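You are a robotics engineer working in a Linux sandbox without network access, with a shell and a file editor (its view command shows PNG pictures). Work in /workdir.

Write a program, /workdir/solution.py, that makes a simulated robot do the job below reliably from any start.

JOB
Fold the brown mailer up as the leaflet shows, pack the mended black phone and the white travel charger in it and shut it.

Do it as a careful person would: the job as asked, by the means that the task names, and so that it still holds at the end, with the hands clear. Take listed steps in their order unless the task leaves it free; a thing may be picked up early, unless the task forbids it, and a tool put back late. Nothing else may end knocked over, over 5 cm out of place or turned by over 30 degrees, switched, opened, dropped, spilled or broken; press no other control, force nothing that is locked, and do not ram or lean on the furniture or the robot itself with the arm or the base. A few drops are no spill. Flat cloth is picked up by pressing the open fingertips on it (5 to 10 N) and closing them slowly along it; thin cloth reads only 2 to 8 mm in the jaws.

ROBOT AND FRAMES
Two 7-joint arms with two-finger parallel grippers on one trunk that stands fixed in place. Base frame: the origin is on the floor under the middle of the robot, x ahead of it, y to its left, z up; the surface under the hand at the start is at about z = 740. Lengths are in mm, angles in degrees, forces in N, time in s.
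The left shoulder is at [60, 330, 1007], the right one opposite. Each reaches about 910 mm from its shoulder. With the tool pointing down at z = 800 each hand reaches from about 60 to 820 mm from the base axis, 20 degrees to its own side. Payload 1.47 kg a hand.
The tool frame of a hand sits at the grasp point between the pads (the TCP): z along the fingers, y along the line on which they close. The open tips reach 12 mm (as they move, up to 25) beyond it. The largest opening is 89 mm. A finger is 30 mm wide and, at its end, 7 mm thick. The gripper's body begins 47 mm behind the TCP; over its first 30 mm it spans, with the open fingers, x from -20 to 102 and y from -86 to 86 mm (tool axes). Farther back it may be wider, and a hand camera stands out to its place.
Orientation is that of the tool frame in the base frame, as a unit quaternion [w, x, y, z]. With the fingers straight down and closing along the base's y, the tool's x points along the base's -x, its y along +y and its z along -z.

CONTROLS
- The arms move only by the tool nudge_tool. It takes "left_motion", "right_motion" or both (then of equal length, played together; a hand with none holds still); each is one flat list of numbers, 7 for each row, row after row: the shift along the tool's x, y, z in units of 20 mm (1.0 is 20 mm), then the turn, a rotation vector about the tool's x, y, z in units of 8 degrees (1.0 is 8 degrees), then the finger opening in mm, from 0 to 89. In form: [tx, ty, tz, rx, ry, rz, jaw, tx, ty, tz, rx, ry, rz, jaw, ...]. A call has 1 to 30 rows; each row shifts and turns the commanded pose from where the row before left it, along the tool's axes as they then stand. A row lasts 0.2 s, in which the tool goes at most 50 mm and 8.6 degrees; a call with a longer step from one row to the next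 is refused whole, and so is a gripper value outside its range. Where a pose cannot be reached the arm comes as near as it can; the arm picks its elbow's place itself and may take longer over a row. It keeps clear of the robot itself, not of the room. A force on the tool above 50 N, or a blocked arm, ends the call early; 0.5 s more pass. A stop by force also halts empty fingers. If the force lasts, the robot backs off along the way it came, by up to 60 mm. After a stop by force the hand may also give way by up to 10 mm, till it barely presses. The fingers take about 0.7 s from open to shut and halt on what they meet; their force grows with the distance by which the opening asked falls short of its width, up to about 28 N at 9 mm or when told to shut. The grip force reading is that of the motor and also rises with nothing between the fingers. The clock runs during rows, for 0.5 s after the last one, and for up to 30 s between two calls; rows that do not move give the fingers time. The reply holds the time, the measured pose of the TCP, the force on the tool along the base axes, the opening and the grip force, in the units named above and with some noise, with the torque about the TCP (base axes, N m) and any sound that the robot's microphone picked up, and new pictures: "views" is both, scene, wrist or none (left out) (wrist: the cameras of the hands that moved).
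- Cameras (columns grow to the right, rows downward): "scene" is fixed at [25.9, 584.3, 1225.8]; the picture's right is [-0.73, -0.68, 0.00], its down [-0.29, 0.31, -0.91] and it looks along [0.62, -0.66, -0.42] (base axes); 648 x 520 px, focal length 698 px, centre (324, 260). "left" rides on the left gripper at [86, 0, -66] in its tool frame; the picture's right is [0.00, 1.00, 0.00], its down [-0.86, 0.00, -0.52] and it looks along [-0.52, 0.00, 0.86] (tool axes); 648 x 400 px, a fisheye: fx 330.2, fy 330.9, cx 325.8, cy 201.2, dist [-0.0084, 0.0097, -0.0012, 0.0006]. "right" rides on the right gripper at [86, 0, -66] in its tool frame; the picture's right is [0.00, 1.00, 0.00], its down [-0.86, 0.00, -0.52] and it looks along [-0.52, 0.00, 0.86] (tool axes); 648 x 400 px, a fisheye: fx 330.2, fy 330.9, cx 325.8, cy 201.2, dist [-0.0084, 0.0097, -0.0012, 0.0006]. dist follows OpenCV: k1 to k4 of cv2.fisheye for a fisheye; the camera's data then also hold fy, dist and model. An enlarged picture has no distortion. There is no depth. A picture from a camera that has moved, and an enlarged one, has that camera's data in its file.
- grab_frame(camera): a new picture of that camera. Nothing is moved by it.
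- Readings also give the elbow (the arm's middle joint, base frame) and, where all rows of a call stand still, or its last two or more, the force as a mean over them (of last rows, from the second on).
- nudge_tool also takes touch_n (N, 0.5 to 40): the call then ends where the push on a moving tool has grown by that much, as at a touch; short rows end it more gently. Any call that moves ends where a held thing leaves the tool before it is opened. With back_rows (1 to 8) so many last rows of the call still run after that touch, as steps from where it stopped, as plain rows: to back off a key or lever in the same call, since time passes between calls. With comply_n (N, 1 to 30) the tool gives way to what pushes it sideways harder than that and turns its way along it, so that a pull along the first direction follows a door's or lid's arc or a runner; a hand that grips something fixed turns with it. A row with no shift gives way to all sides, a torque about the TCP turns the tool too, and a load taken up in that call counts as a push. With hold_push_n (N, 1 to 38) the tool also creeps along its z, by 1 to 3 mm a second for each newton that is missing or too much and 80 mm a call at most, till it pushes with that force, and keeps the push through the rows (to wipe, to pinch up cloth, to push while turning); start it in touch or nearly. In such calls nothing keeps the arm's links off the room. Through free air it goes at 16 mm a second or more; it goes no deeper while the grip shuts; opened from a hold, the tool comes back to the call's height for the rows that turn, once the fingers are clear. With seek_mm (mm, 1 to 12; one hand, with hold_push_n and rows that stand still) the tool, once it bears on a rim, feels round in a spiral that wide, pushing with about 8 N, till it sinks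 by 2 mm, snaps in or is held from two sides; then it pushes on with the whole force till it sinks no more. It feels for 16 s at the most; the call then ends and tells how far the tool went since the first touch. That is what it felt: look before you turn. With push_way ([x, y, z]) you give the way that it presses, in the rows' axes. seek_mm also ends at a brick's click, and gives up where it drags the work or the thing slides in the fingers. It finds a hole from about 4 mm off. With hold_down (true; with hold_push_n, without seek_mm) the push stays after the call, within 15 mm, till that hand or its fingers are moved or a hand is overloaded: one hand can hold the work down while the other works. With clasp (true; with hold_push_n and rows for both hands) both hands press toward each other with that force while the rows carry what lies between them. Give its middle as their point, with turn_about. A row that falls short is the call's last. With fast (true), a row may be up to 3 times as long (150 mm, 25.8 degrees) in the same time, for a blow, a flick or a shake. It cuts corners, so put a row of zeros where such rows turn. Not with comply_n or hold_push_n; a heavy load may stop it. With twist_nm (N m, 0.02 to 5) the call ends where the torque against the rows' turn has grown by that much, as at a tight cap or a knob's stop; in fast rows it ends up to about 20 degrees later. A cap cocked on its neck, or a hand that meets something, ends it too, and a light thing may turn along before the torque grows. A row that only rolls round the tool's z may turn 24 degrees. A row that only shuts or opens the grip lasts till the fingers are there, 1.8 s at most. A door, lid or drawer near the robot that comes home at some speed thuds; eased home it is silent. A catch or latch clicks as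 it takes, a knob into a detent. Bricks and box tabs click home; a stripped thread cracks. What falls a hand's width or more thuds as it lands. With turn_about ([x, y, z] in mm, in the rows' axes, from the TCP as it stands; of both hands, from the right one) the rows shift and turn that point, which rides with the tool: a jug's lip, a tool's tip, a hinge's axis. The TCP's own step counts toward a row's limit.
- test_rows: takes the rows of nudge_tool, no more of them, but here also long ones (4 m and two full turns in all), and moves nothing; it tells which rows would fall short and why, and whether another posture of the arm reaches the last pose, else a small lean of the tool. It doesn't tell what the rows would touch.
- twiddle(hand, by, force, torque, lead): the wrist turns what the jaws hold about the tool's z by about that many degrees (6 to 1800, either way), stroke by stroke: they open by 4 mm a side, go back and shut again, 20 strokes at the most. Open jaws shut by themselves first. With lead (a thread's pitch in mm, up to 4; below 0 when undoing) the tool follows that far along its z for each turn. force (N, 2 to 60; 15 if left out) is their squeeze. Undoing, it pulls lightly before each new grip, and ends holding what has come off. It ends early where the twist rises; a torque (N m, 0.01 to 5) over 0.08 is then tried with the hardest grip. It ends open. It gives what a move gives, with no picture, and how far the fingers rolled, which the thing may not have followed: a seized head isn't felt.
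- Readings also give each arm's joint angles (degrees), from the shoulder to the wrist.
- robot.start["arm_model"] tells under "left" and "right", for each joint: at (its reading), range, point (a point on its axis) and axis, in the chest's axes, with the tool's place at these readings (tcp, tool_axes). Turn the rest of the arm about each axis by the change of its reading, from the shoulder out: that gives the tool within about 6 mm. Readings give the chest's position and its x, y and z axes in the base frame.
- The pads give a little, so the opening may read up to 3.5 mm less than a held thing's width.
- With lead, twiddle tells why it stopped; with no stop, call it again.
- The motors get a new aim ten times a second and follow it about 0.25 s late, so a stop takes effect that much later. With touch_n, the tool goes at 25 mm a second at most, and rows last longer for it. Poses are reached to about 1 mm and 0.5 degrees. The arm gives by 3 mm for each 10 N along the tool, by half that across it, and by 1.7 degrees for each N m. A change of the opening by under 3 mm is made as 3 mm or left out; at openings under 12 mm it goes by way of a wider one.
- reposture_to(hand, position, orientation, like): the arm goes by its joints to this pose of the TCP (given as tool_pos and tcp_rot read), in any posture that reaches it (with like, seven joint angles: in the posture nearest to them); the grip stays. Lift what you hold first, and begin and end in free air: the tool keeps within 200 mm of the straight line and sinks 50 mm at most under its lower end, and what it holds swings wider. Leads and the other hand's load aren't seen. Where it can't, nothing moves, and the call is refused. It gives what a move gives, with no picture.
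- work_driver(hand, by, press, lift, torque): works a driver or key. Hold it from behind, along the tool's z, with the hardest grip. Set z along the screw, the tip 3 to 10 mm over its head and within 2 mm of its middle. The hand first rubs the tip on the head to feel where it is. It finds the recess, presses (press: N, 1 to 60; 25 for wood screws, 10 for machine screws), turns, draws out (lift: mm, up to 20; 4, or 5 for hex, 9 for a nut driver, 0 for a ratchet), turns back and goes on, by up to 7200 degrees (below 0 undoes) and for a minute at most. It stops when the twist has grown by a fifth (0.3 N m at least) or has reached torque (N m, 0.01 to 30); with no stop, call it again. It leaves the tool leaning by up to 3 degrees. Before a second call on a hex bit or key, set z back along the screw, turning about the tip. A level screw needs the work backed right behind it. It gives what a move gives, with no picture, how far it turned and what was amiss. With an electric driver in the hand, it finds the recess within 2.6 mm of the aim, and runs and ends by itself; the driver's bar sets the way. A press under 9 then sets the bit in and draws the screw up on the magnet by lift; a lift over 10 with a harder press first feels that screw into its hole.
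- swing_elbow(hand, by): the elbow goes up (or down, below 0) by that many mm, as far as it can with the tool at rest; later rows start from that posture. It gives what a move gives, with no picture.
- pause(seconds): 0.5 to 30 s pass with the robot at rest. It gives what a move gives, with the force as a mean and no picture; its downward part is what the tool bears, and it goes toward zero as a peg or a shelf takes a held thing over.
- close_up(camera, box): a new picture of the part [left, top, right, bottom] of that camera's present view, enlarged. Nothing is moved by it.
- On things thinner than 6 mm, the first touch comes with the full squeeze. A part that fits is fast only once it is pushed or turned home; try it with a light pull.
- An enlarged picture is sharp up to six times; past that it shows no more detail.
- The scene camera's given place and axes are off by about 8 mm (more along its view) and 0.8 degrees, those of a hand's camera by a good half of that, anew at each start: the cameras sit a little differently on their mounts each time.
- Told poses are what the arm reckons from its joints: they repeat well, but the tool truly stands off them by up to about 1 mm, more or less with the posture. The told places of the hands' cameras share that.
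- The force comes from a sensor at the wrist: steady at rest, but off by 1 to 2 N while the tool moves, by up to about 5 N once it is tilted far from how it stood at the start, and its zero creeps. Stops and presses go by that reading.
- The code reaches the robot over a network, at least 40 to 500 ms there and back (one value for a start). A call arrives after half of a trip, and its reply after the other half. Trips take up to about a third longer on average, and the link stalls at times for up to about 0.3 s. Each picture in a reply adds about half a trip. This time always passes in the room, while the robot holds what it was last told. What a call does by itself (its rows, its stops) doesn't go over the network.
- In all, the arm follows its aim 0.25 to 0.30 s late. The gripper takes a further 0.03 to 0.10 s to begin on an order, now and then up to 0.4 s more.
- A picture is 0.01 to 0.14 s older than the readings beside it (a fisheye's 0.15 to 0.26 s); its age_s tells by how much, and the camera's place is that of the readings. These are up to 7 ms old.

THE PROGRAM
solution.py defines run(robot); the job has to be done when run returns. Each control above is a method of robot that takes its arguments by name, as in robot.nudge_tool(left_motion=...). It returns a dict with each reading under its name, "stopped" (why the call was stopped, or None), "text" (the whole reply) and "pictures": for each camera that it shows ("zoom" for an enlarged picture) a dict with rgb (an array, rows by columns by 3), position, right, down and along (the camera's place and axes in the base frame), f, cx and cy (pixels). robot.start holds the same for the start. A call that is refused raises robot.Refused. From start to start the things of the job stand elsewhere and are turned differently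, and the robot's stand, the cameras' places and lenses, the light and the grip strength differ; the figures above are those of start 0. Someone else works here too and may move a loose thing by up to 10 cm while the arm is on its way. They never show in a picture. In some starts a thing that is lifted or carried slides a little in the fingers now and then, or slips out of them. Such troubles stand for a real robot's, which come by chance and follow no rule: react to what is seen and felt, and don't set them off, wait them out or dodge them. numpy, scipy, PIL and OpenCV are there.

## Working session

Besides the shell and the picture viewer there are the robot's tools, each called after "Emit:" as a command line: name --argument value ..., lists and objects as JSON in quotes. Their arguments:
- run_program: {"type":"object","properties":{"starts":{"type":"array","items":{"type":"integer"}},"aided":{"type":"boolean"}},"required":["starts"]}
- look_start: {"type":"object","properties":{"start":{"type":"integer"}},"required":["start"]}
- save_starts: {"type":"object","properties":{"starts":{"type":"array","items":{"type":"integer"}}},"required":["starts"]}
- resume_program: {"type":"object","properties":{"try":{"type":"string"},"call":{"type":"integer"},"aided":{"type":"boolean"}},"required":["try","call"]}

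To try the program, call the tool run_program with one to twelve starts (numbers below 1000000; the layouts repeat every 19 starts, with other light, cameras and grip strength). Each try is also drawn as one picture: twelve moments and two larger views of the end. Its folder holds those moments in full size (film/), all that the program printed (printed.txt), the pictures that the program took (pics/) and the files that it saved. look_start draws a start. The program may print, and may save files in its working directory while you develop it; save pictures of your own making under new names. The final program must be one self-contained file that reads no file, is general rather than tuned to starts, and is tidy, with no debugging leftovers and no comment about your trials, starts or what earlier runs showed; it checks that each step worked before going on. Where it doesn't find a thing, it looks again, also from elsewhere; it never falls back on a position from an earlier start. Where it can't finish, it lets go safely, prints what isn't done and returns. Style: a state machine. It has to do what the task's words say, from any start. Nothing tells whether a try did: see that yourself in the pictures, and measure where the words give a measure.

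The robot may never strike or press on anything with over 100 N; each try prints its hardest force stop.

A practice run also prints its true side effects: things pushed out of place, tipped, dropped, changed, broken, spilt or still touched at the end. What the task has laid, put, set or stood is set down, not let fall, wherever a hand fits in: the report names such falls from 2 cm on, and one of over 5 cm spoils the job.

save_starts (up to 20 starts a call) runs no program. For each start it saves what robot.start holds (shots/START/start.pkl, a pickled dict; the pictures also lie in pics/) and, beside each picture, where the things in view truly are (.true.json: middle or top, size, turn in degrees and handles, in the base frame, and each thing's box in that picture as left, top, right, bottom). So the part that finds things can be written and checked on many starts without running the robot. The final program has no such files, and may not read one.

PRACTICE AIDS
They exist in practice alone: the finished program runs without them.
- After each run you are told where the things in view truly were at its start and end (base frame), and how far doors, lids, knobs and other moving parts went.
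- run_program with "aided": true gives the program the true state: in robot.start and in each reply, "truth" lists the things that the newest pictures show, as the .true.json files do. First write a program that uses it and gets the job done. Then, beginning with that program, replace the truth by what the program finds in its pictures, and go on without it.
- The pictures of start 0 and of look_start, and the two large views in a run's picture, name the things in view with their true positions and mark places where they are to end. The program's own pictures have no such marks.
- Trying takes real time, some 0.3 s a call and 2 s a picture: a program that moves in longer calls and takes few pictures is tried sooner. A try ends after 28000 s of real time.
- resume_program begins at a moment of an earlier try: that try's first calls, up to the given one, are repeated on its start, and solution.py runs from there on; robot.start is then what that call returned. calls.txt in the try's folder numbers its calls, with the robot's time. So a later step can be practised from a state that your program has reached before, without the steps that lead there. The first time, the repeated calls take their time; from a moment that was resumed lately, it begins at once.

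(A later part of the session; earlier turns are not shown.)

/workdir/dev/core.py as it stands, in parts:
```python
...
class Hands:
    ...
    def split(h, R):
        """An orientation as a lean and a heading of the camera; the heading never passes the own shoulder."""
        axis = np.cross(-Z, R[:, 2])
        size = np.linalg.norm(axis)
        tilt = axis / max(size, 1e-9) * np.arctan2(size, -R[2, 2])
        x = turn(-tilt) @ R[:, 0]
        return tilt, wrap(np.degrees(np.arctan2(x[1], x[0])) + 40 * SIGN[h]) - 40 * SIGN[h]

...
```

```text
truly, at the end (base frame, mm): brown mailer right wall top middle [481.0, 116.0, 802.0], turned to 93.2 degrees (shut 90.0, open 0.0); brown mailer left wall top middle [473.0, -54.0, 802.0], turned to 93.2 degrees (shut 90.0, open 0.0); brown mailer right lid wing middle [479.0, 108.0, 778.0], turned to 90.0 degrees (shut 90.0, open 0.0); brown mailer right outer wall middle [481.0, 119.0, 772.0], turned to 89.6 degrees (shut 90.0, open 0.0); brown mailer left lid wing middle [472.0, -46.0, 778.0], turned to 90.0 degrees (shut 90.0, open 0.0); brown mailer right inner wall middle [481.0, 112.0, 772.0], turned to 86.1 degrees (shut 90.0, open 0.0); brown mailer left outer wall middle [473.0, -58.0, 772.0], turned to 89.6 degrees (shut 90.0, open 0.0); brown mailer left inner wall middle [474.0, -51.0, 772.0], turned to 86.2 degrees (shut 90.0, open 0.0); brown mailer lid middle [477.0, 31.0, 800.0], turned to 91.4 degrees (shut 90.0, open 0.0); brown mailer front wall middle [529.0, 28.0, 772.0], turned to 89.2 degrees (shut 90.0, open 0.0); brown mailer tuck flap middle [526.0, 29.0, 771.0], turned to 88.2 degrees (shut 90.0, open 0.0); brown mailer back wall middle [426.0, 33.0, 772.0], turned to 91.2 degrees (shut 90.0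, open 0.0)
truly, parts that move: brown mailer right front ear turns from 90 (shut) to 0 (open) degrees: -0 at the start, -8.8 to 153.3 on the way, 89.4 at the end; brown mailer front wall turns from 90 (shut) to 0 (open) degrees: 0 at the start, 0 to 138.5 on the way, 89.2 at the end; brown mailer right outer wall turns from 90 (shut) to 0 (open) degrees: -0 at the start, -0 to 90.4 on the way, 89.6 at the end; brown mailer right wall top turns from 90 (shut) to 0 (open) degrees: -0 at the start, -1 to 98.8 on the way, 93.2 at the end; brown mailer right inner wall turns from 90 (shut) to 0 (open) degrees: -0 at the start, -0 to 108.2 on the way, 86.1 at the end; brown mailer left front ear turns from 90 (shut) to 0 (open) degrees: -0 at the start, -8.8 to 153 on the way, 89.4 at the end; brown mailer right back ear turns from 90 (shut) to 0 (open) degrees: 0 at the start, -56.1 to 151.3 on the way, 89.5 at the end; brown mailer right lid wing turns from 90 (shut) to 0 (open) degrees: 0 at the start, 0 to 158 on the way, 90 at the end
pack_charger: stopped in row 13 (left hand): the held thing left the tool; the commanded pose is now the measured one
The mailer is folded, packed and shut.

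start 129: the program ran to its end; ended at 764 s after 376 calls; force stops 0; side effects: none; picture: runs/079_start129/film.png
truly, at the start (base frame, mm): brown mailer middle [554.0, 80.0, 741.0], turned -106.0 degrees; mended black phone middle [534.0, -312.0, 748.0], turned 64.0 degrees; brown mailer inside top [558.0, 79.0, 743.0], turned -106.0 degrees; white travel charger middle [645.0, 345.0, 751.0], turned -6.0 degrees; brown mailer right front ear middle [448.0, -1.0, 741.0], turned to -0.0 degrees (shut 90.0, open 0.0); brown mailer right inner wall middle [504.0, -98.0, 741.0], turned to -0.0 degrees (shut 90.0, open 0.0); brown mailer right wall top middle [513.0, -67.0, 741.0], turned to -0.0 degrees (shut 90.0, open 0.0); brown mailer right outer wall middle [522.0, -34.0, 741.0], turned to -0.0 degrees (shut 90.0, open 0.0); brown mailer front wall middle [476.0, 103.0, 741.0], turned to 0.0 degrees (shut 90.0, open 0.0); brown mailer right back ear middle [603.0, -45.0, 741.0], turned to 0.0 degrees (shut 90.0, open 0.0); brown mailer back wall middle [633.0, 58.0, 741.0], turned to -0.0 degrees (shut 90.0, open 0.0); brown mailer right lid wing middle [684.0, -59.0, 741.0], turned to 0.0 degrees (shut 90.0, open 0.0); brown mailer left front ear middle [506.0, 206.0, 741.0], turned to -0.0 degrees (shut 90.0, open 0.0)
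truly, at the end (base frame, mm): brown mailer left wall top middle [478.0, -55.0, 802.0], turned to 93.0 degrees (shut 90.0, open 0.0); brown mailer right wall top middle [473.0, 115.0, 802.0], turned to 92.9 degrees (shut 90.0, open 0.0); brown mailer left lid wing middle [476.0, -47.0, 778.0], turned to 89.6 degrees (shut 90.0, open 0.0); brown mailer right lid wing middle [472.0, 106.0, 778.0], turned to 90.8 degrees (shut 90.0, open 0.0); brown mailer left outer wall middle [478.0, -59.0, 772.0], turned to 89.6 degrees (shut 90.0, open 0.0); brown mailer right outer wall middle [473.0, 118.0, 772.0], turned to 89.6 degrees (shut 90.0, open 0.0); brown mailer left inner wall middle [478.0, -52.0, 772.0], turned to 86.3 degrees (shut 90.0, open 0.0); brown mailer right inner wall middle [473.0, 111.0, 772.0], turned to 86.4 degrees (shut 90.0, open 0.0); brown mailer lid middle [475.0, 30.0, 800.0], turned to 91.4 degrees (shut 90.0, open 0.0); brown mailer front wall middle [527.0, 31.0, 772.0], turned to 89.2 degrees (shut 90.0, open 0.0); brown mailer tuck flap middle [524.0, 31.0, 771.0], turned to 88.2 degrees (shut 90.0, open 0.0); brown mailer back wall middle [424.0, 28.0, 772.0], turned to 91.2 degrees (shut 90.0, open 0.0); mailer leaflet middle [906.0, -75.0, 873.0], turned -110.0 degrees
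truly, parts that move: brown mailer right front ear turns from 90 (shut) to 0 (open) degrees: -0 at the start, -9 to 156.5 on the way, 89.4 at the end; brown mailer right inner wall turns from 90 (shut) to 0 (open) degrees: -0 at the start, -0 to 108.7 on the way, 86.4 at the end; brown mailer right wall top turns from 90 (shut) to 0 (open) degrees: -0 at the start, -0 to 99 on the way, 92.9 at the end; brown mailer right outer wall turns from 90 (shut) to 0 (open) degrees: -0 at the start, -0 to 90.4 on the way, 89.6 at the end; brown mailer front wall turns from 90 (shut) to 0 (open) degrees: 0 at the start, 0 to 138.6 on the way, 89.2 at the end; brown mailer right back ear turns from 90 (shut) to 0 (open) degrees: 0 at the start, -59.4 to 149.4 on the way, 89.5 at the end; brown mailer back wall turns from 90 (shut) to 0 (open) degrees: -0 at the start, -0 to 155.2 on the way, 91.2 at the end; brown mailer right lid wing turns from 90 (shut) to 0 (open) degrees: 0 at the start, -0.6 to 160.6 on the way, 90.8 at the end
clear_area: the fingers missed the phone
The mailer is folded, packed and shut.

start 130: the program ran to its end; ended at 805 s after 406 calls; force stops 0; side effects: none; picture: runs/079_start130/film.png
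truly, at the start (base frame, mm): brown mailer middle [462.0, -75.0, 741.0], turned -64.0 degrees; mended black phone middle [589.0, -315.0, 748.0], turned -24.0 degrees; brown mailer inside top [466.0, -73.0, 743.0], turned -64.0 degrees; white travel charger middle [571.0, 260.0, 751.0], turned -179.0 degrees; brown mailer right front ear middle [437.0, -207.0, 741.0], turned to -0.0 degrees (shut 90.0, open 0.0); brown mailer right wall top middle [529.0, -212.0, 741.0], turned to -0.0 degrees (shut 90.0, open 0.0); brown mailer right inner wall middle [544.0, -241.0, 741.0], turned to -0.0 degrees (shut 90.0, open 0.0); brown mailer right outer wall middle [514.0, -181.0, 741.0], turned to -0.0 degrees (shut 90.0, open 0.0); brown mailer right back ear middle [582.0, -135.0, 741.0], turned to 0.0 degrees (shut 90.0, open 0.0); brown mailer front wall middle [389.0, -111.0, 741.0], turned to 0.0 degrees (shut 90.0, open 0.0); brown mailer left inner wall middle [380.0, 92.0, 741.0], turned to -0.0 degrees (shut 90.0, open 0.0); brown mailer left wall top middle [395.0, 63.0, 741.0], turned to -0.0 degrees (shut 90.0, open 0.0); brown mailer left outer wall middle [409.0, 32.0, 741.0], turned to -0.0 degrees (shut 90.0, open 0.0); brown mailer back wall middle [536.0, -38.0, 741.0], turned to -0.0 degrees (shut 90.0, open 0.0); brown mailer right lid wing middle [652.0, -92.0, 741.0], turned to 0.0 degrees (shut 90.0, open 0.0); brown mailer left front ear middle [342.0, -14.0, 741.0], turned to -0.0 degrees (shut 90.0, open 0.0)
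truly, at the end (base frame, mm): brown mailer left wall top middle [472.0, -56.0, 802.0], turned to 93.0 degrees (shut 90.0, open 0.0); brown mailer right wall top middle [468.0, 114.0, 802.0], turned to 92.7 degrees (shut 90.0, open 0.0); brown mailer left lid wing middle [471.0, -47.0, 778.0], turned to 90.7 degrees (shut 90.0, open 0.0); brown mailer right lid wing middle [467.0, 106.0, 778.0], turned to 89.9 degrees (shut 90.0, open 0.0); brown mailer left outer wall middle [472.0, -59.0, 772.0], turned to 89.6 degrees (shut 90.0, open 0.0); brown mailer right outer wall middle [467.0, 118.0, 772.0], turned to 89.6 degrees (shut 90.0, open 0.0); brown mailer left inner wall middle [472.0, -52.0, 772.0], turned to 86.3 degrees (shut 90.0, open 0.0); brown mailer right inner wall middle [468.0, 111.0, 773.0], turned to 86.6 degrees (shut 90.0, open 0.0); brown mailer lid middle [470.0, 29.0, 800.0], turned to 91.4 degrees (shut 90.0, open 0.0); brown mailer front wall middle [522.0, 31.0, 772.0], turned to 89.2 degrees (shut 90.0, open 0.0); brown mailer tuck flap middle [519.0, 31.0, 771.0], turned to 88.2 degrees (shut 90.0, open 0.0); brown mailer back wall middle [419.0, 28.0, 772.0], turned to 91.2 degrees (shut 90.0, open 0.0); mailer leaflet middle [950.0, -74.0, 873.0], turned -84.0 degrees
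truly, parts that move: brown mailer right front ear turns from 90 (shut) to 0 (open) degrees: -0 at the start, -9.5 to 157 on the way, 89.4 at the end; brown mailer right wall top turns from 90 (shut) to 0 (open) degrees: -0 at the start, -1 to 94.4 on the way, 92.7 at the end; brown mailer right inner wall turns from 90 (shut) to 0 (open) degrees: -0 at the start, -0.1 to 108.4 on the way, 86.6 at the end; brown mailer right outer wall turns from 90 (shut) to 0 (open) degrees: -0 at the start, -0 to 90.4 on the way, 89.6 at the end; brown mailer right back ear turns from 90 (shut) to 0 (open) degrees: 0 at the start, -47.4 to 148.1 on the way, 89.5 at the end; brown mailer front wall turns from 90 (shut) to 0 (open) degrees: 0 at the start, 0 to 138.9 on the way, 89.2 at the end; brown mailer left inner wall turns from 90 (shut) to 0 (open) degrees: -0 at the start, -0 to 109 on the way, 86.3 at the end; brown mailer left wall top turns from 90 (shut) to 0 (open) degrees: -0 at the start, -0.1 to 99.2 on the way, 93 at the end
pack_phone: the fingers met the phone from above
The mailer is folded, packed and shut.

start 131: the program ran to its end; ended at 878 s after 378 calls; force stops 0; side effects: none; picture: runs/079_start131/film.png
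truly, at the start (base frame, mm): brown mailer middle [567.0, 75.0, 741.0], turned -144.0 degrees; mended black phone middle [704.0, -238.0, 748.0], turned 140.0 degrees; brown mailer inside top [569.0, 72.0, 743.0], turned -144.0 degrees; white travel charger middle [652.0, 436.0, 751.0], turned 131.0 degrees; brown mailer left front ear middle [606.0, 203.0, 741.0], turned to -0.0 degrees (shut 90.0, open 0.0); brown mailer front wall middle [519.0, 141.0, 741.0], turned to 0.0 degrees (shut 90.0, open 0.0); brown mailer right inner wall middle [416.0, -34.0, 741.0], turned to -0.0 degrees (shut 90.0, open 0.0); brown mailer right wall top middle [443.0, -15.0, 741.0], turned to -0.0 degrees (shut 90.0, open 0.0); brown mailer right outer wall middle [470.0, 5.0, 741.0], turned to -0.0 degrees (shut 90.0, open 0.0); brown mailer right back ear middle [527.0, -53.0, 741.0], turned to 0.0 degrees (shut 90.0, open 0.0); brown mailer left outer wall middle [663.0, 145.0, 741.0], turned to -0.0 degrees (shut 90.0, open 0.0); brown mailer right front ear middle [432.0, 77.0, 741.0], turned to -0.0 degrees (shut 90.0, open 0.0); brown mailer left wall top middle [690.0, 165.0, 741.0], turned to -0.0 degrees (shut 90.0, open 0.0); brown mailer left inner wall middle [717.0, 184.0, 741.0], turned to -0.0 degrees (shut 90.0, open 0.0); brown mailer right lid wing middle [582.0, -115.0, 741.0], turned to 0.0 degrees (shut 90.0, open 0.0); brown mailer back wall middle [615.0, 9.0, 741.0], turned to -0.0 degrees (shut 90.0, open 0.0)
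truly, at the end (base frame, mm): brown mailer left wall top middle [467.0, -56.0, 802.0], turned to 93.3 degrees (shut 90.0, open 0.0); brown mailer right wall top middle [466.0, 114.0, 802.0], turned to 93.1 degrees (shut 90.0, open 0.0); brown mailer left lid wing middle [466.0, -48.0, 778.0], turned to 90.5 degrees (shut 90.0, open 0.0); brown mailer right lid wing middle [465.0, 106.0, 778.0], turned to 90.6 degrees (shut 90.0, open 0.0); brown mailer left outer wall middle [467.0, -60.0, 772.0], turned to 89.6 degrees (shut 90.0, open 0.0); brown mailer right outer wall middle [466.0, 118.0, 772.0], turned to 89.6 degrees (shut 90.0, open 0.0); brown mailer right inner wall middle [466.0, 110.0, 772.0], turned to 86.2 degrees (shut 90.0, open 0.0); brown mailer left inner wall middle [467.0, -52.0, 772.0], turned to 86.0 degrees (shut 90.0, open 0.0); brown mailer lid middle [467.0, 29.0, 800.0], turned to 91.3 degrees (shut 90.0, open 0.0); brown mailer front wall middle [519.0, 29.0, 772.0], turned to 89.2 degrees (shut 90.0, open 0.0); brown mailer tuck flap middle [516.0, 29.0, 771.0], turned to 88.3 degrees (shut 90.0, open 0.0); brown mailer back wall middle [416.0, 29.0, 772.0], turned to 91.2 degrees (shut 90.0, open 0.0)
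truly, parts that move: brown mailer left front ear turns from 90 (shut) to 0 (open) degrees: -0 at the start, -8.5 to 152.4 on the way, 89.4 at the end; brown mailer front wall turns from 90 (shut) to 0 (open) degrees: 0 at the start, 0 to 138.4 on the way, 89.2 at the end; brown mailer right inner wall turns from 90 (shut) to 0 (open) degrees: -0 at the start, -0.1 to 108.2 on the way, 86.2 at the end; brown mailer right wall top turns from 90 (shut) to 0 (open) degrees: -0 at the start, -0 to 96.1 on the way, 93.1 at the end; brown mailer right outer wall turns from 90 (shut) to 0 (open) degrees: -0 at the start, -0 to 90.4 on the way, 89.6 at the end; brown mailer right back ear turns from 90 (shut) to 0 (open) degrees: 0 at the start, -52.7 to 149.6 on the way, 89.5 at the end; brown mailer left outer wall turns from 90 (shut) to 0 (open) degrees: -0 at the start, -0.1 to 90.4 on the way, 89.6 at the end; brown mailer right front ear turns from 90 (shut) to 0 (open) degrees: -0 at the start, -8.5 to 157.9 on the way, 89.4 at the end
The mailer is folded, packed and shut.

start 132: the program ran to its end; ended at 826 s after 427 calls; force stops 0; side effects: none; picture: runs/079_start132/film.png
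truly, at the start (base frame, mm): brown mailer middle [508.0, -93.0, 741.0], turned 28.0 degrees; mended black phone middle [500.0, -398.0, 748.0], turned 113.0 degrees; brown mailer inside top [506.0, -90.0, 743.0], turned 28.0 degrees; white travel charger middle [496.0, 260.0, 751.0], turned -31.0 degrees; brown mailer left front ear middle [452.0, -215.0, 741.0], turned to -0.0 degrees (shut 90.0, open 0.0); brown mailer front wall middle [547.0, -165.0, 741.0], turned to 0.0 degrees (shut 90.0, open 0.0); brown mailer left outer wall middle [403.0, -150.0, 741.0], turned to -0.0 degrees (shut 90.0, open 0.0); brown mailer left wall top middle [374.0, -166.0, 741.0], turned to -0.0 degrees (shut 90.0, open 0.0); brown mailer right front ear middle [641.0, -113.0, 741.0], turned to -0.0 degrees (shut 90.0, open 0.0); brown mailer tuck flap middle [394.0, 117.0, 741.0], turned to -0.0 degrees (shut 90.0, open 0.0); brown mailer left inner wall middle [345.0, -182.0, 741.0], turned to -0.0 degrees (shut 90.0, open 0.0); brown mailer lid middle [431.0, 50.0, 741.0], turned to -0.0 degrees (shut 90.0, open 0.0); brown mailer left lid wing middle [344.0, 2.0, 741.0], turned to 0.0 degrees (shut 90.0, open 0.0); brown mailer right lid wing middle [518.0, 97.0, 741.0], turned to 0.0 degrees (shut 90.0, open 0.0); brown mailer right outer wall middle [613.0, -37.0, 741.0], turned to -0.0 degrees (shut 90.0, open 0.0); brown mailer left back ear middle [375.0, -73.0, 741.0], turned to 0.0 degrees (shut 90.0, open 0.0)
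truly, at the end (base frame, mm): brown mailer left wall top middle [480.0, -54.0, 802.0], turned to 93.1 degrees (shut 90.0, open 0.0); brown mailer right wall top middle [476.0, 117.0, 802.0], turned to 93.0 degrees (shut 90.0, open 0.0); brown mailer left lid wing middle [478.0, -45.0, 778.0], turned to 90.5 degrees (shut 90.0, open 0.0); brown mailer right lid wing middle [475.0, 109.0, 778.0], turned to 89.2 degrees (shut 90.0, open 0.0); brown mailer left outer wall middle [480.0, -57.0, 772.0], turned to 89.6 degrees (shut 90.0, open 0.0); brown mailer right outer wall middle [476.0, 120.0, 772.0], turned to 89.6 degrees (shut 90.0, open 0.0); brown mailer left inner wall middle [480.0, -50.0, 772.0], turned to 86.2 degrees (shut 90.0, open 0.0); brown mailer right inner wall middle [476.0, 113.0, 772.0], turned to 86.3 degrees (shut 90.0, open 0.0); brown mailer lid middle [478.0, 32.0, 800.0], turned to 91.4 degrees (shut 90.0, open 0.0); brown mailer front wall middle [530.0, 33.0, 772.0], turned to 89.2 degrees (shut 90.0, open 0.0); brown mailer tuck flap middle [527.0, 33.0, 771.0], turned to 88.2 degrees (shut 90.0, open 0.0); brown mailer back wall middle [427.0, 31.0, 772.0], turned to 91.2 degrees (shut 90.0, open 0.0); mailer leaflet middle [901.0, -217.0, 873.0], turned -103.0 degrees
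truly, parts that move: brown mailer left front ear turns from 90 (shut) to 0 (open) degrees: -0 at the start, -9 to 155 on the way, 89.4 at the end; brown mailer front wall turns from 90 (shut) to 0 (open) degrees: 0 at the start, 0 to 138.6 on the way, 89.2 at the end; brown mailer left outer wall turns from 90 (shut) to 0 (open) degrees: -0 at the start, -0 to 90.4 on the way, 89.6 at the end; brown mailer left wall top turns from 90 (shut) to 0 (open) degrees: -0 at the start, -1 to 99.2 on the way, 93.1 at the end; brown mailer right front ear turns from 90 (shut) to 0 (open) degrees: -0 at the start, -9 to 152.3 on the way, 89.4 at the end; brown mailer tuck flap turns from 90 (shut) to 0 (open) degrees: -0 at the start, -0 to 141.7 on the way, 88.2 at the end; brown mailer left inner wall turns from 90 (shut) to 0 (open) degrees: -0 at the start, -0 to 108.7 on the way, 86.2 at the end; brown mailer lid turns from 90 (shut) to 0 (open) degrees: -0 at the start, -25.6 to 91.4 on the way, 91.4 at the end
clear_area: stopped in row 6 (left hand): the held thing left the tool; the commanded pose is now the measured one
pack_phone: stopped in row 23 (right hand): the held thing left the tool; the commanded pose is now the measured one
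The mailer is folded, packed and shut.

start 133: the program ran to its end; ended at 821 s after 378 calls; force stops 0; side effects: none; picture: runs/079_start133/film.png
truly, at the start (base frame, mm): brown mailer middle [436.0, -89.0, 741.0], turned -78.0 degrees; mended black phone middle [642.0, -356.0, 748.0], turned 71.0 degrees; brown mailer inside top [440.0, -88.0, 743.0], turned -78.0 degrees; white travel charger middle [559.0, 211.0, 751.0], turned -123.0 degrees; brown mailer left inner wall middle [396.0, 92.0, 741.0], turned to -0.0 degrees (shut 90.0, open 0.0); brown mailer left wall top middle [403.0, 60.0, 741.0], turned to -0.0 degrees (shut 90.0, open 0.0); brown mailer left back ear middle [492.0, 33.0, 741.0], turned to 0.0 degrees (shut 90.0, open 0.0); brown mailer left outer wall middle [411.0, 27.0, 741.0], turned to -0.0 degrees (shut 90.0, open 0.0); brown mailer left lid wing middle [573.0, 43.0, 741.0], turned to 0.0 degrees (shut 90.0, open 0.0); brown mailer left front ear middle [334.0, -1.0, 741.0], turned to -0.0 degrees (shut 90.0, open 0.0); brown mailer back wall middle [516.0, -71.0, 741.0], turned to -0.0 degrees (shut 90.0, open 0.0); brown mailer right front ear middle [381.0, -211.0, 741.0], turned to -0.0 degrees (shut 90.0, open 0.0); brown mailer lid middle [595.0, -54.0, 741.0], turned to -0.0 degrees (shut 90.0, open 0.0); brown mailer right wall top middle [469.0, -238.0, 741.0], turned to -0.0 degrees (shut 90.0, open 0.0); brown mailer right outer wall middle [462.0, -205.0, 741.0], turned to -0.0 degrees (shut 90.0, open 0.0); brown mailer right inner wall middle [476.0, -270.0, 741.0], turned to -0.0 degrees (shut 90.0, open 0.0)
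truly, at the end (base frame, mm): brown mailer middle [477.0, 34.0, 741.0], turned 90.0 degrees; brown mailer left wall top middle [476.0, -51.0, 802.0], turned to 93.0 degrees (shut 90.0, open 0.0); brown mailer right wall top middle [478.0, 119.0, 802.0], turned to 91.7 degrees (shut 90.0, open 0.0); brown mailer left lid wing middle [475.0, -43.0, 778.0], turned to 90.4 degrees (shut 90.0, open 0.0); brown mailer right lid wing middle [476.0, 111.0, 778.0], turned to 89.9 degrees (shut 90.0, open 0.0); brown mailer left outer wall middle [476.0, -54.0, 772.0], turned to 89.6 degrees (shut 90.0, open 0.0); brown mailer right outer wall middle [478.0, 123.0, 772.0], turned to 89.6 degrees (shut 90.0, open 0.0); brown mailer left inner wall middle [476.0, -47.0, 772.0], turned to 86.3 degrees (shut 90.0, open 0.0); brown mailer right inner wall middle [478.0, 116.0, 773.0], turned to 87.6 degrees (shut 90.0, open 0.0); brown mailer lid middle [477.0, 34.0, 800.0], turned to 91.2 degrees (shut 90.0, open 0.0); brown mailer front wall middle [529.0, 34.0, 772.0], turned to 89.2 degrees (shut 90.0, open 0.0); brown mailer tuck flap middle [526.0, 34.0, 771.0], turned to 88.4 degrees (shut 90.0, open 0.0); brown mailer back wall middle [426.0, 35.0, 772.0], turned to 91.2 degrees (shut 90.0, open 0.0); mailer leaflet middle [937.0, 19.0, 873.0], turned -98.0 degrees
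truly, parts that move: brown mailer left inner wall turns from 90 (shut) to 0 (open) degrees: -0 at the start, -0 to 108.5 on the way, 86.3 at the end; brown mailer left wall top turns from 90 (shut) to 0 (open) degrees: -0 at the start, -0 to 99.3 on the way, 93 at the end; brown mailer left back ear turns from 90 (shut) to 0 (open) degrees: 0 at the start, -57.2 to 148.1 on the way, 89.5 at the end; brown mailer left outer wall turns from 90 (shut) to 0 (open) degrees: -0 at the start, -0 to 90.4 on the way, 89.6 at the end; brown mailer left lid wing turns from 90 (shut) to 0 (open) degrees: 0 at the start, 0 to 158.6 on the way, 90.4 at the end; brown mailer left front ear turns from 90 (shut) to 0 (open) degrees: -0 at the start, -11 to 153.2 on the way, 89.4 at the end; brown mailer back wall turns from 90 (shut) to 0 (open) degrees: -0 at the start, -0 to 154.5 on the way, 91.2 at the end; brown mailer right front ear turns from 90 (shut) to 0 (open) degrees: -0 at the start, -11 to 154.8 on the way, 89.4 at the end
The mailer is folded, packed and shut.

start 134: the program ran to its end; ended at 741 s after 376 calls; force stops 0; side effects: none; picture: runs/079_start134/film.png
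truly, at the start (base frame, mm): brown mailer middle [430.0, -127.0, 741.0], turned -81.0 degrees; mended black phone middle [607.0, -367.0, 748.0], turned 104.0 degrees; brown mailer inside top [434.0, -127.0, 743.0], turned -81.0 degrees; white travel charger middle [481.0, 229.0, 751.0], turned -8.0 degrees; brown mailer right inner wall middle [459.0, -311.0, 741.0], turned to -0.0 degrees (shut 90.0, open 0.0); brown mailer right wall top middle [454.0, -278.0, 741.0], turned to -0.0 degrees (shut 90.0, open 0.0); brown mailer right outer wall middle [449.0, -245.0, 741.0], turned to -0.0 degrees (shut 90.0, open 0.0); brown mailer right front ear middle [367.0, -246.0, 741.0], turned to -0.0 degrees (shut 90.0, open 0.0); brown mailer right back ear middle [526.0, -221.0, 741.0], turned to 0.0 degrees (shut 90.0, open 0.0); brown mailer left inner wall middle [401.0, 56.0, 741.0], turned to -0.0 degrees (shut 90.0, open 0.0); brown mailer left wall top middle [406.0, 24.0, 741.0], turned to -0.0 degrees (shut 90.0, open 0.0); brown mailer right lid wing middle [606.0, -200.0, 741.0], turned to 0.0 degrees (shut 90.0, open 0.0); brown mailer left outer wall middle [411.0, -10.0, 741.0], turned to -0.0 degrees (shut 90.0, open 0.0); brown mailer left front ear middle [334.0, -34.0, 741.0], turned to -0.0 degrees (shut 90.0, open 0.0); brown mailer left back ear middle [493.0, -9.0, 741.0], turned to 0.0 degrees (shut 90.0, open 0.0); brown mailer front wall middle [349.0, -140.0, 741.0], turned to 0.0 degrees (shut 90.0, open 0.0)
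truly, at the end (base frame, mm): brown mailer left wall top middle [479.0, -50.0, 802.0], turned to 93.2 degrees (shut 90.0, open 0.0); brown mailer right wall top middle [478.0, 120.0, 802.0], turned to 92.9 degrees (shut 90.0, open 0.0); brown mailer left lid wing middle [478.0, -41.0, 778.0], turned to 92.4 degrees (shut 90.0, open 0.0); brown mailer right lid wing middle [477.0, 112.0, 778.0], turned to 90.2 degrees (shut 90.0, open 0.0); brown mailer left outer wall middle [479.0, -54.0, 772.0], turned to 89.6 degrees (shut 90.0, open 0.0); brown mailer right outer wall middle [478.0, 123.0, 772.0], turned to 89.6 degrees (shut 90.0, open 0.0); brown mailer left inner wall middle [479.0, -47.0, 772.0], turned to 86.1 degrees (shut 90.0, open 0.0); brown mailer right inner wall middle [478.0, 116.0, 772.0], turned to 86.4 degrees (shut 90.0, open 0.0); brown mailer lid middle [478.0, 35.0, 800.0], turned to 91.4 degrees (shut 90.0, open 0.0); brown mailer front wall middle [531.0, 35.0, 772.0], turned to 89.2 degrees (shut 90.0, open 0.0); brown mailer tuck flap middle [528.0, 35.0, 771.0], turned to 88.2 degrees (shut 90.0, open 0.0); brown mailer back wall middle [428.0, 35.0, 772.0], turned to 91.2 degrees (shut 90.0, open 0.0); mailer leaflet middle [885.0, -92.0, 873.0], turned -72.0 degrees
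truly, parts that move: brown mailer right inner wall turns from 90 (shut) to 0 (open) degrees: -0 at the start, -0 to 109 on the way, 86.4 at the end; brown mailer right wall top turns from 90 (shut) to 0 (open) degrees: -0 at the start, -0.6 to 96.1 on the way, 92.9 at the end; brown mailer right outer wall turns from 90 (shut) to 0 (open) degrees: -0 at the start, -0 to 90.4 on the way, 89.6 at the end; brown mailer right front ear turns from 90 (shut) to 0 (open) degrees: -0 at the start, -8.9 to 154.5 on the way, 89.4 at the end; brown mailer right back ear turns from 90 (shut) to 0 (open) degrees: 0 at the start, -53.5 to 150.3 on the way, 89.5 at the end; brown mailer left inner wall turns from 90 (shut) to 0 (open) degrees: -0 at the start, -0.1 to 97.6 on the way, 86.1 at the end; brown mailer left wall top turns from 90 (shut) to 0 (open) degrees: -0 at the start, -0.2 to 99.1 on the way, 93.2 at the end; brown mailer right lid wing turns from 90 (shut) to 0 (open) degrees: 0 at the start, -0.7 to 157.9 on the way, 90.2 at the end
The mailer is folded, packed and shut.
```

```bash
cd /workdir; md5sum solution.py; wc -l solution.py; ls runs | tail -15; ls runs/079_start128 runs/079_start128/film; ls runs/079_start128/pics | tail -30; grep -n "open(\|pickle\|truth\|imwrite\|\.save(" solution.py
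```

```text
340bad8fd9dee198e8c3095b3119008c  solution.py
1418 solution.py
076_start118
077_start118
078_start118
079_start123
079_start124
079_start125
079_start126
079_start127
079_start128
079_start129
079_start130
079_start131
079_start132
079_start133
079_start134
runs/079_start128:
calls.txt
film
film.png
pics
printed.txt
solution.py

runs/079_start128/film:
00_0s.png
01_26s.png
02_69s.png
03_99s.png
04_144s.png
05_185s.png
06_268s.png
07_336s.png
08_463s.png
09_572s.png
10_746s.png
11_819s.png
368_left.json
368_left.png
374_right.json
374_right.png
384_left.json
384_left.png
385_right.json
385_right.png
391_right.json
391_right.png
401_right.json
401_right.png
412_right.json
412_right.png
419_left.json
419_left.png
420_right.json
420_right.png
426_left.json
426_left.png
436_left.json
436_left.png
442_left.json
442_left.png
443_right.json
443_right.png
460_left.json
460_left.png
461_right.json
461_right.png
```

View /workdir/runs/079_start128/film.png

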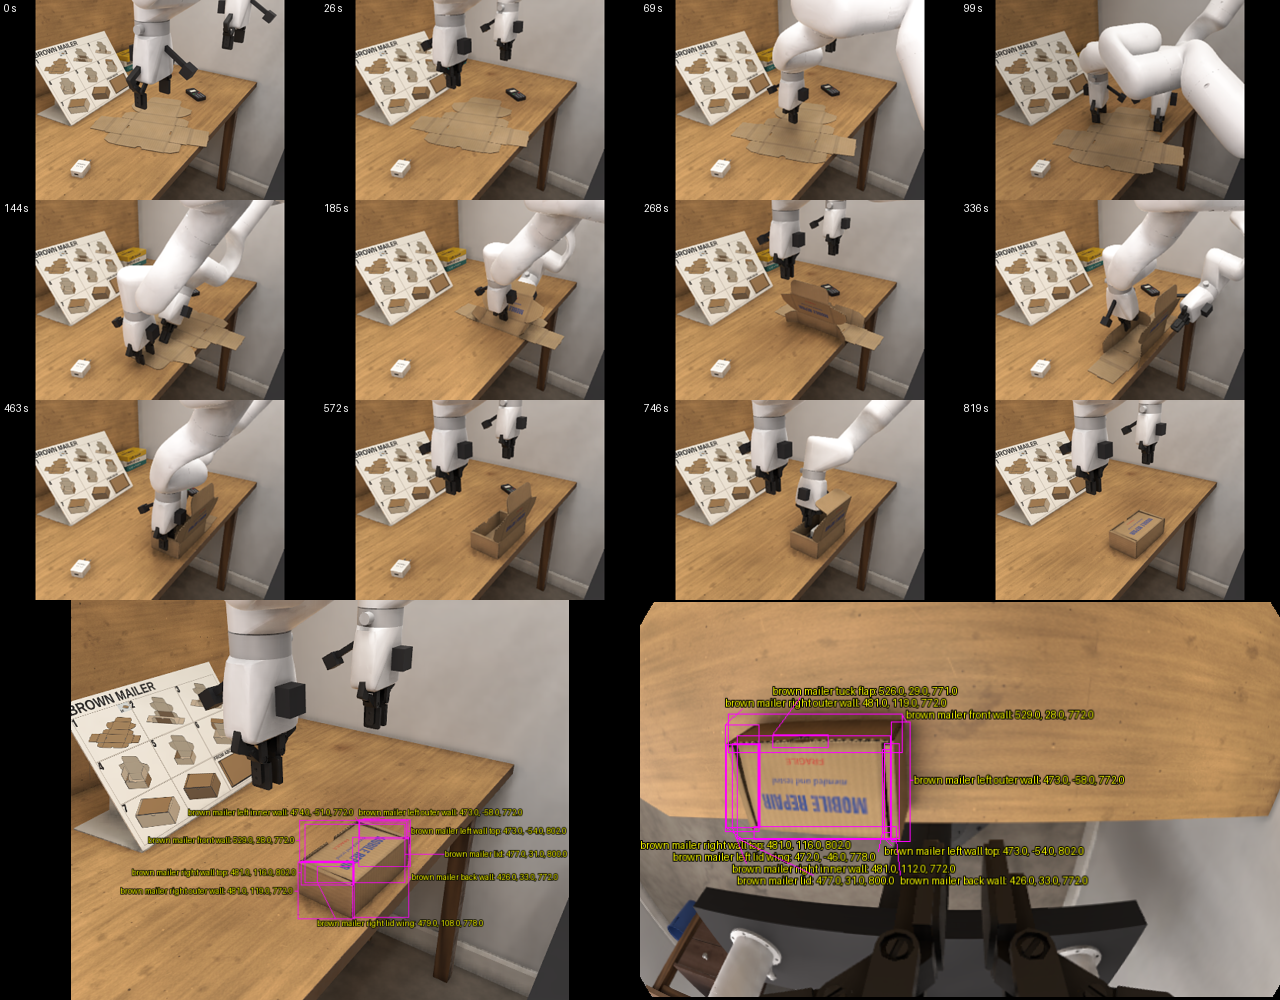

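```bash
cd /workdir; cat runs/079_start128/printed.txt | tail -40; echo ----; tail -110 runs/079_start128/calls.txt | cut -c1-110 | grep -n -i "grab\|close_up\|views" | head -30; ls runs/079_start128/pics/*.png | tail -24
```

```text
pack_charger: stopped in row 13 (left hand): the held thing left the tool; the commanded pose is now the measured one
The mailer is folded, packed and shut.
----
4:305 614.9 s grab_frame
16:317 636.5 s grab_frame
17:318 636.6 s grab_frame
21:322 643.5 s grab_frame
27:328 652.0 s grab_frame
36:337 671.7 s grab_frame
37:338 671.8 s grab_frame
43:344 681.0 s grab_frame
53:354 702.3 s grab_frame
63:364 726.3 s grab_frame
70:371 737.5 s grab_frame
71:372 737.6 s grab_frame
76:377 746.5 s grab_frame
86:387 767.4 s grab_frame
92:393 780.0 s grab_frame
93:394 780.1 s grab_frame
109:410 818.5 s grab_frame
110:411 818.6 s grab_frame
runs/079_start128/pics/323_left.png
runs/079_start128/pics/324_right.png
runs/079_start128/pics/329_right.png
runs/079_start128/pics/335_left.png
runs/079_start128/pics/345_left.png
runs/079_start128/pics/346_right.png
runs/079_start128/pics/350_left.png
runs/079_start128/pics/363_left.png
runs/079_start128/pics/364_right.png
runs/079_start128/pics/368_left.png
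runs/079_start128/pics/374_right.png
runs/079_start128/pics/384_left.png
runs/079_start128/pics/385_right.png
runs/079_start128/pics/391_right.png
runs/079_start128/pics/401_right.png
runs/079_start128/pics/412_right.png
runs/079_start128/pics/419_left.png
runs/079_start128/pics/420_right.png
runs/079_start128/pics/426_left.png
runs/079_start128/pics/436_left.png
runs/079_start128/pics/442_left.png
runs/079_start128/pics/443_right.png
runs/079_start128/pics/460_left.png
runs/079_start128/pics/461_right.png
```

```bash
cd /workdir; cat > /tmp/mont.py <<'EOF'
import glob, sys
from PIL import Image, ImageDraw
s=sys.argv[1]
fs=sorted(glob.glob(f'runs/079_start{s}/pics/*.png'))[-16:]
W,H=400,247
im=Image.new('RGB',(4*W,4*H))
for i,f in enumerate(fs):
    p=Image.open(f).convert('RGB').resize((W,H))
    ImageDraw.Draw(p).text((4,4),f.split('/')[-1],fill=(255,255,0))
    im.paste(p,((i%4)*W,(i//4)*H))
im.save('/tmp/last_%s.png'%s)
EOF
python3 /tmp/mont.py 128
```

```text
(no output)
```

View /tmp/last_128.png

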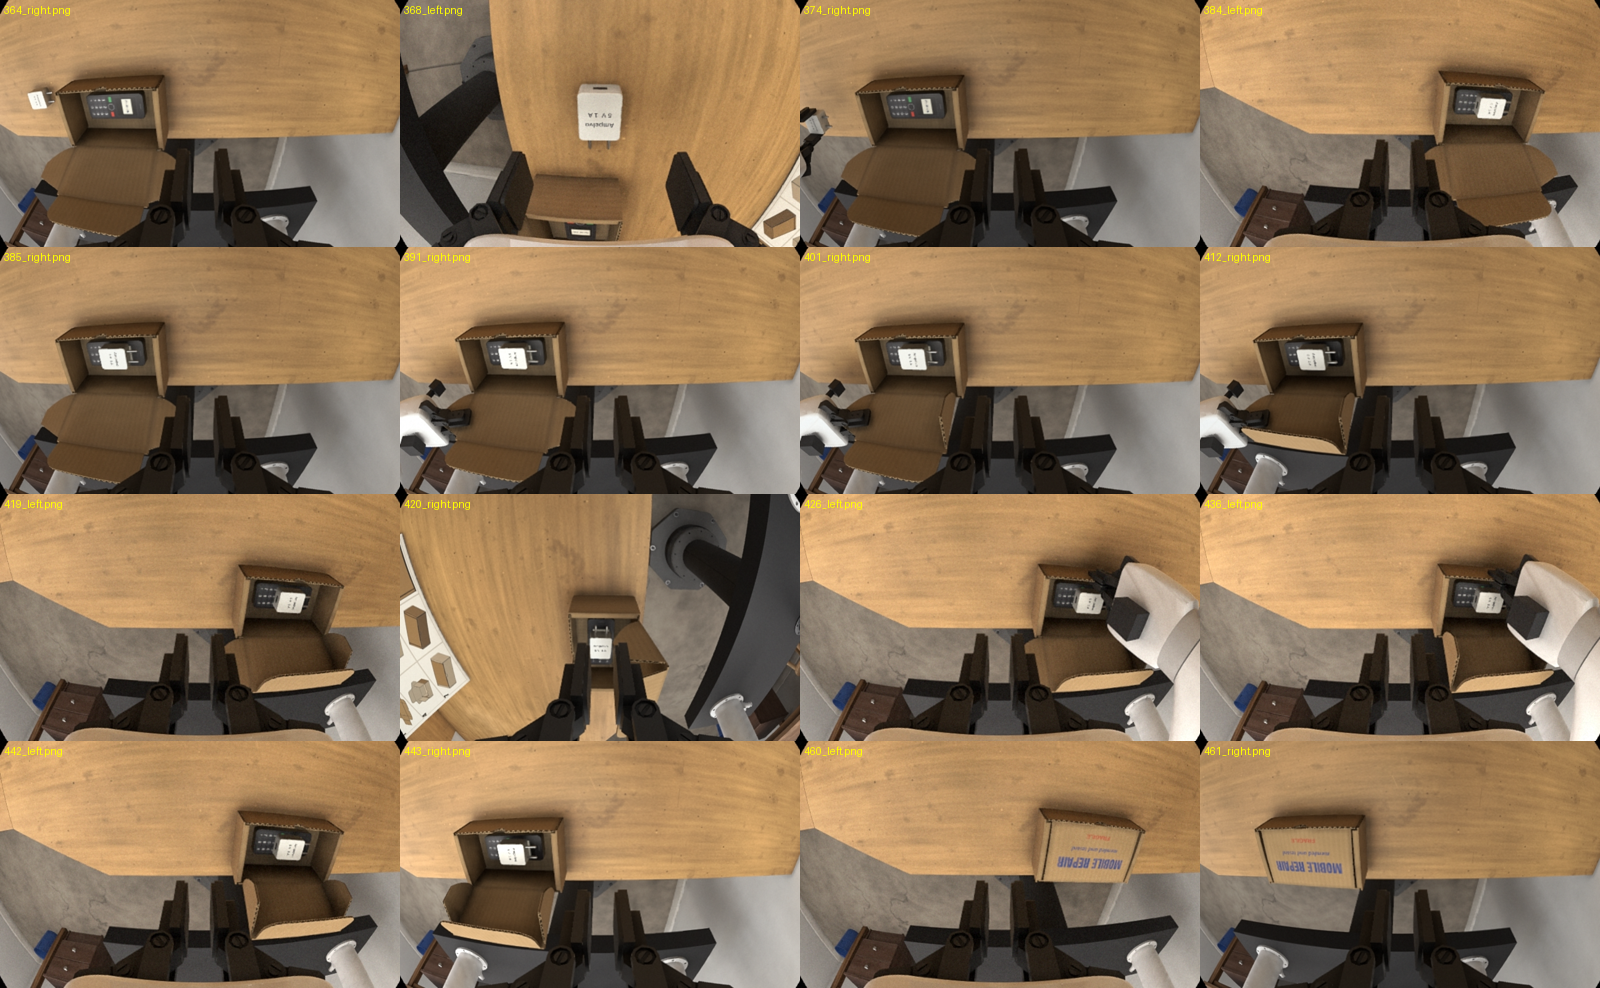

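```bash
cd /workdir; cat > /tmp/mont2.py <<'EOF'
import glob
from PIL import Image, ImageDraw
W,H=400,300
im=Image.new('RGB',(4*W,6*H))
for k,s in enumerate(range(123,135)):
    fs=sorted(glob.glob(f'runs/079_start{s}/pics/*_right.png'))
    for j,f in enumerate(fs[-2:]):
        p=Image.open(f).convert('RGB').crop((0,70,400,370))
        ImageDraw.Draw(p).text((4,4),f'{s} '+f.split('/')[-1],fill=(255,255,0))
        im.paste(p,(((k%2)*2+j)*W,(k//2)*H))
im.save('/tmp/ends.png')
EOF
python3 /tmp/mont2.py; for s in $(seq 123 134); do echo "== $s"; cut -c1-170 runs/079_start$s/printed.txt; done
```

```text
== 123
The mailer is folded, packed and shut.
== 124
The mailer is folded, packed and shut.
== 125
The mailer is folded, packed and shut.
== 126
The mailer is folded, packed and shut.
== 127
pack_phone: the fingers missed the phone
The mailer is folded, packed and shut.
== 128
pack_charger: stopped in row 13 (left hand): the held thing left the tool; the commanded pose is now the measured one
The mailer is folded, packed and shut.
== 129
clear_area: the fingers missed the phone
The mailer is folded, packed and shut.
== 130
pack_phone: the fingers met the phone from above
The mailer is folded, packed and shut.
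== 131
The mailer is folded, packed and shut.
== 132
clear_area: stopped in row 6 (left hand): the held thing left the tool; the commanded pose is now the measured one
pack_phone: stopped in row 23 (right hand): the held thing left the tool; the commanded pose is now the measured one
The mailer is folded, packed and shut.
== 133
The mailer is folded, packed and shut.
== 134
The mailer is folded, packed and shut.
```

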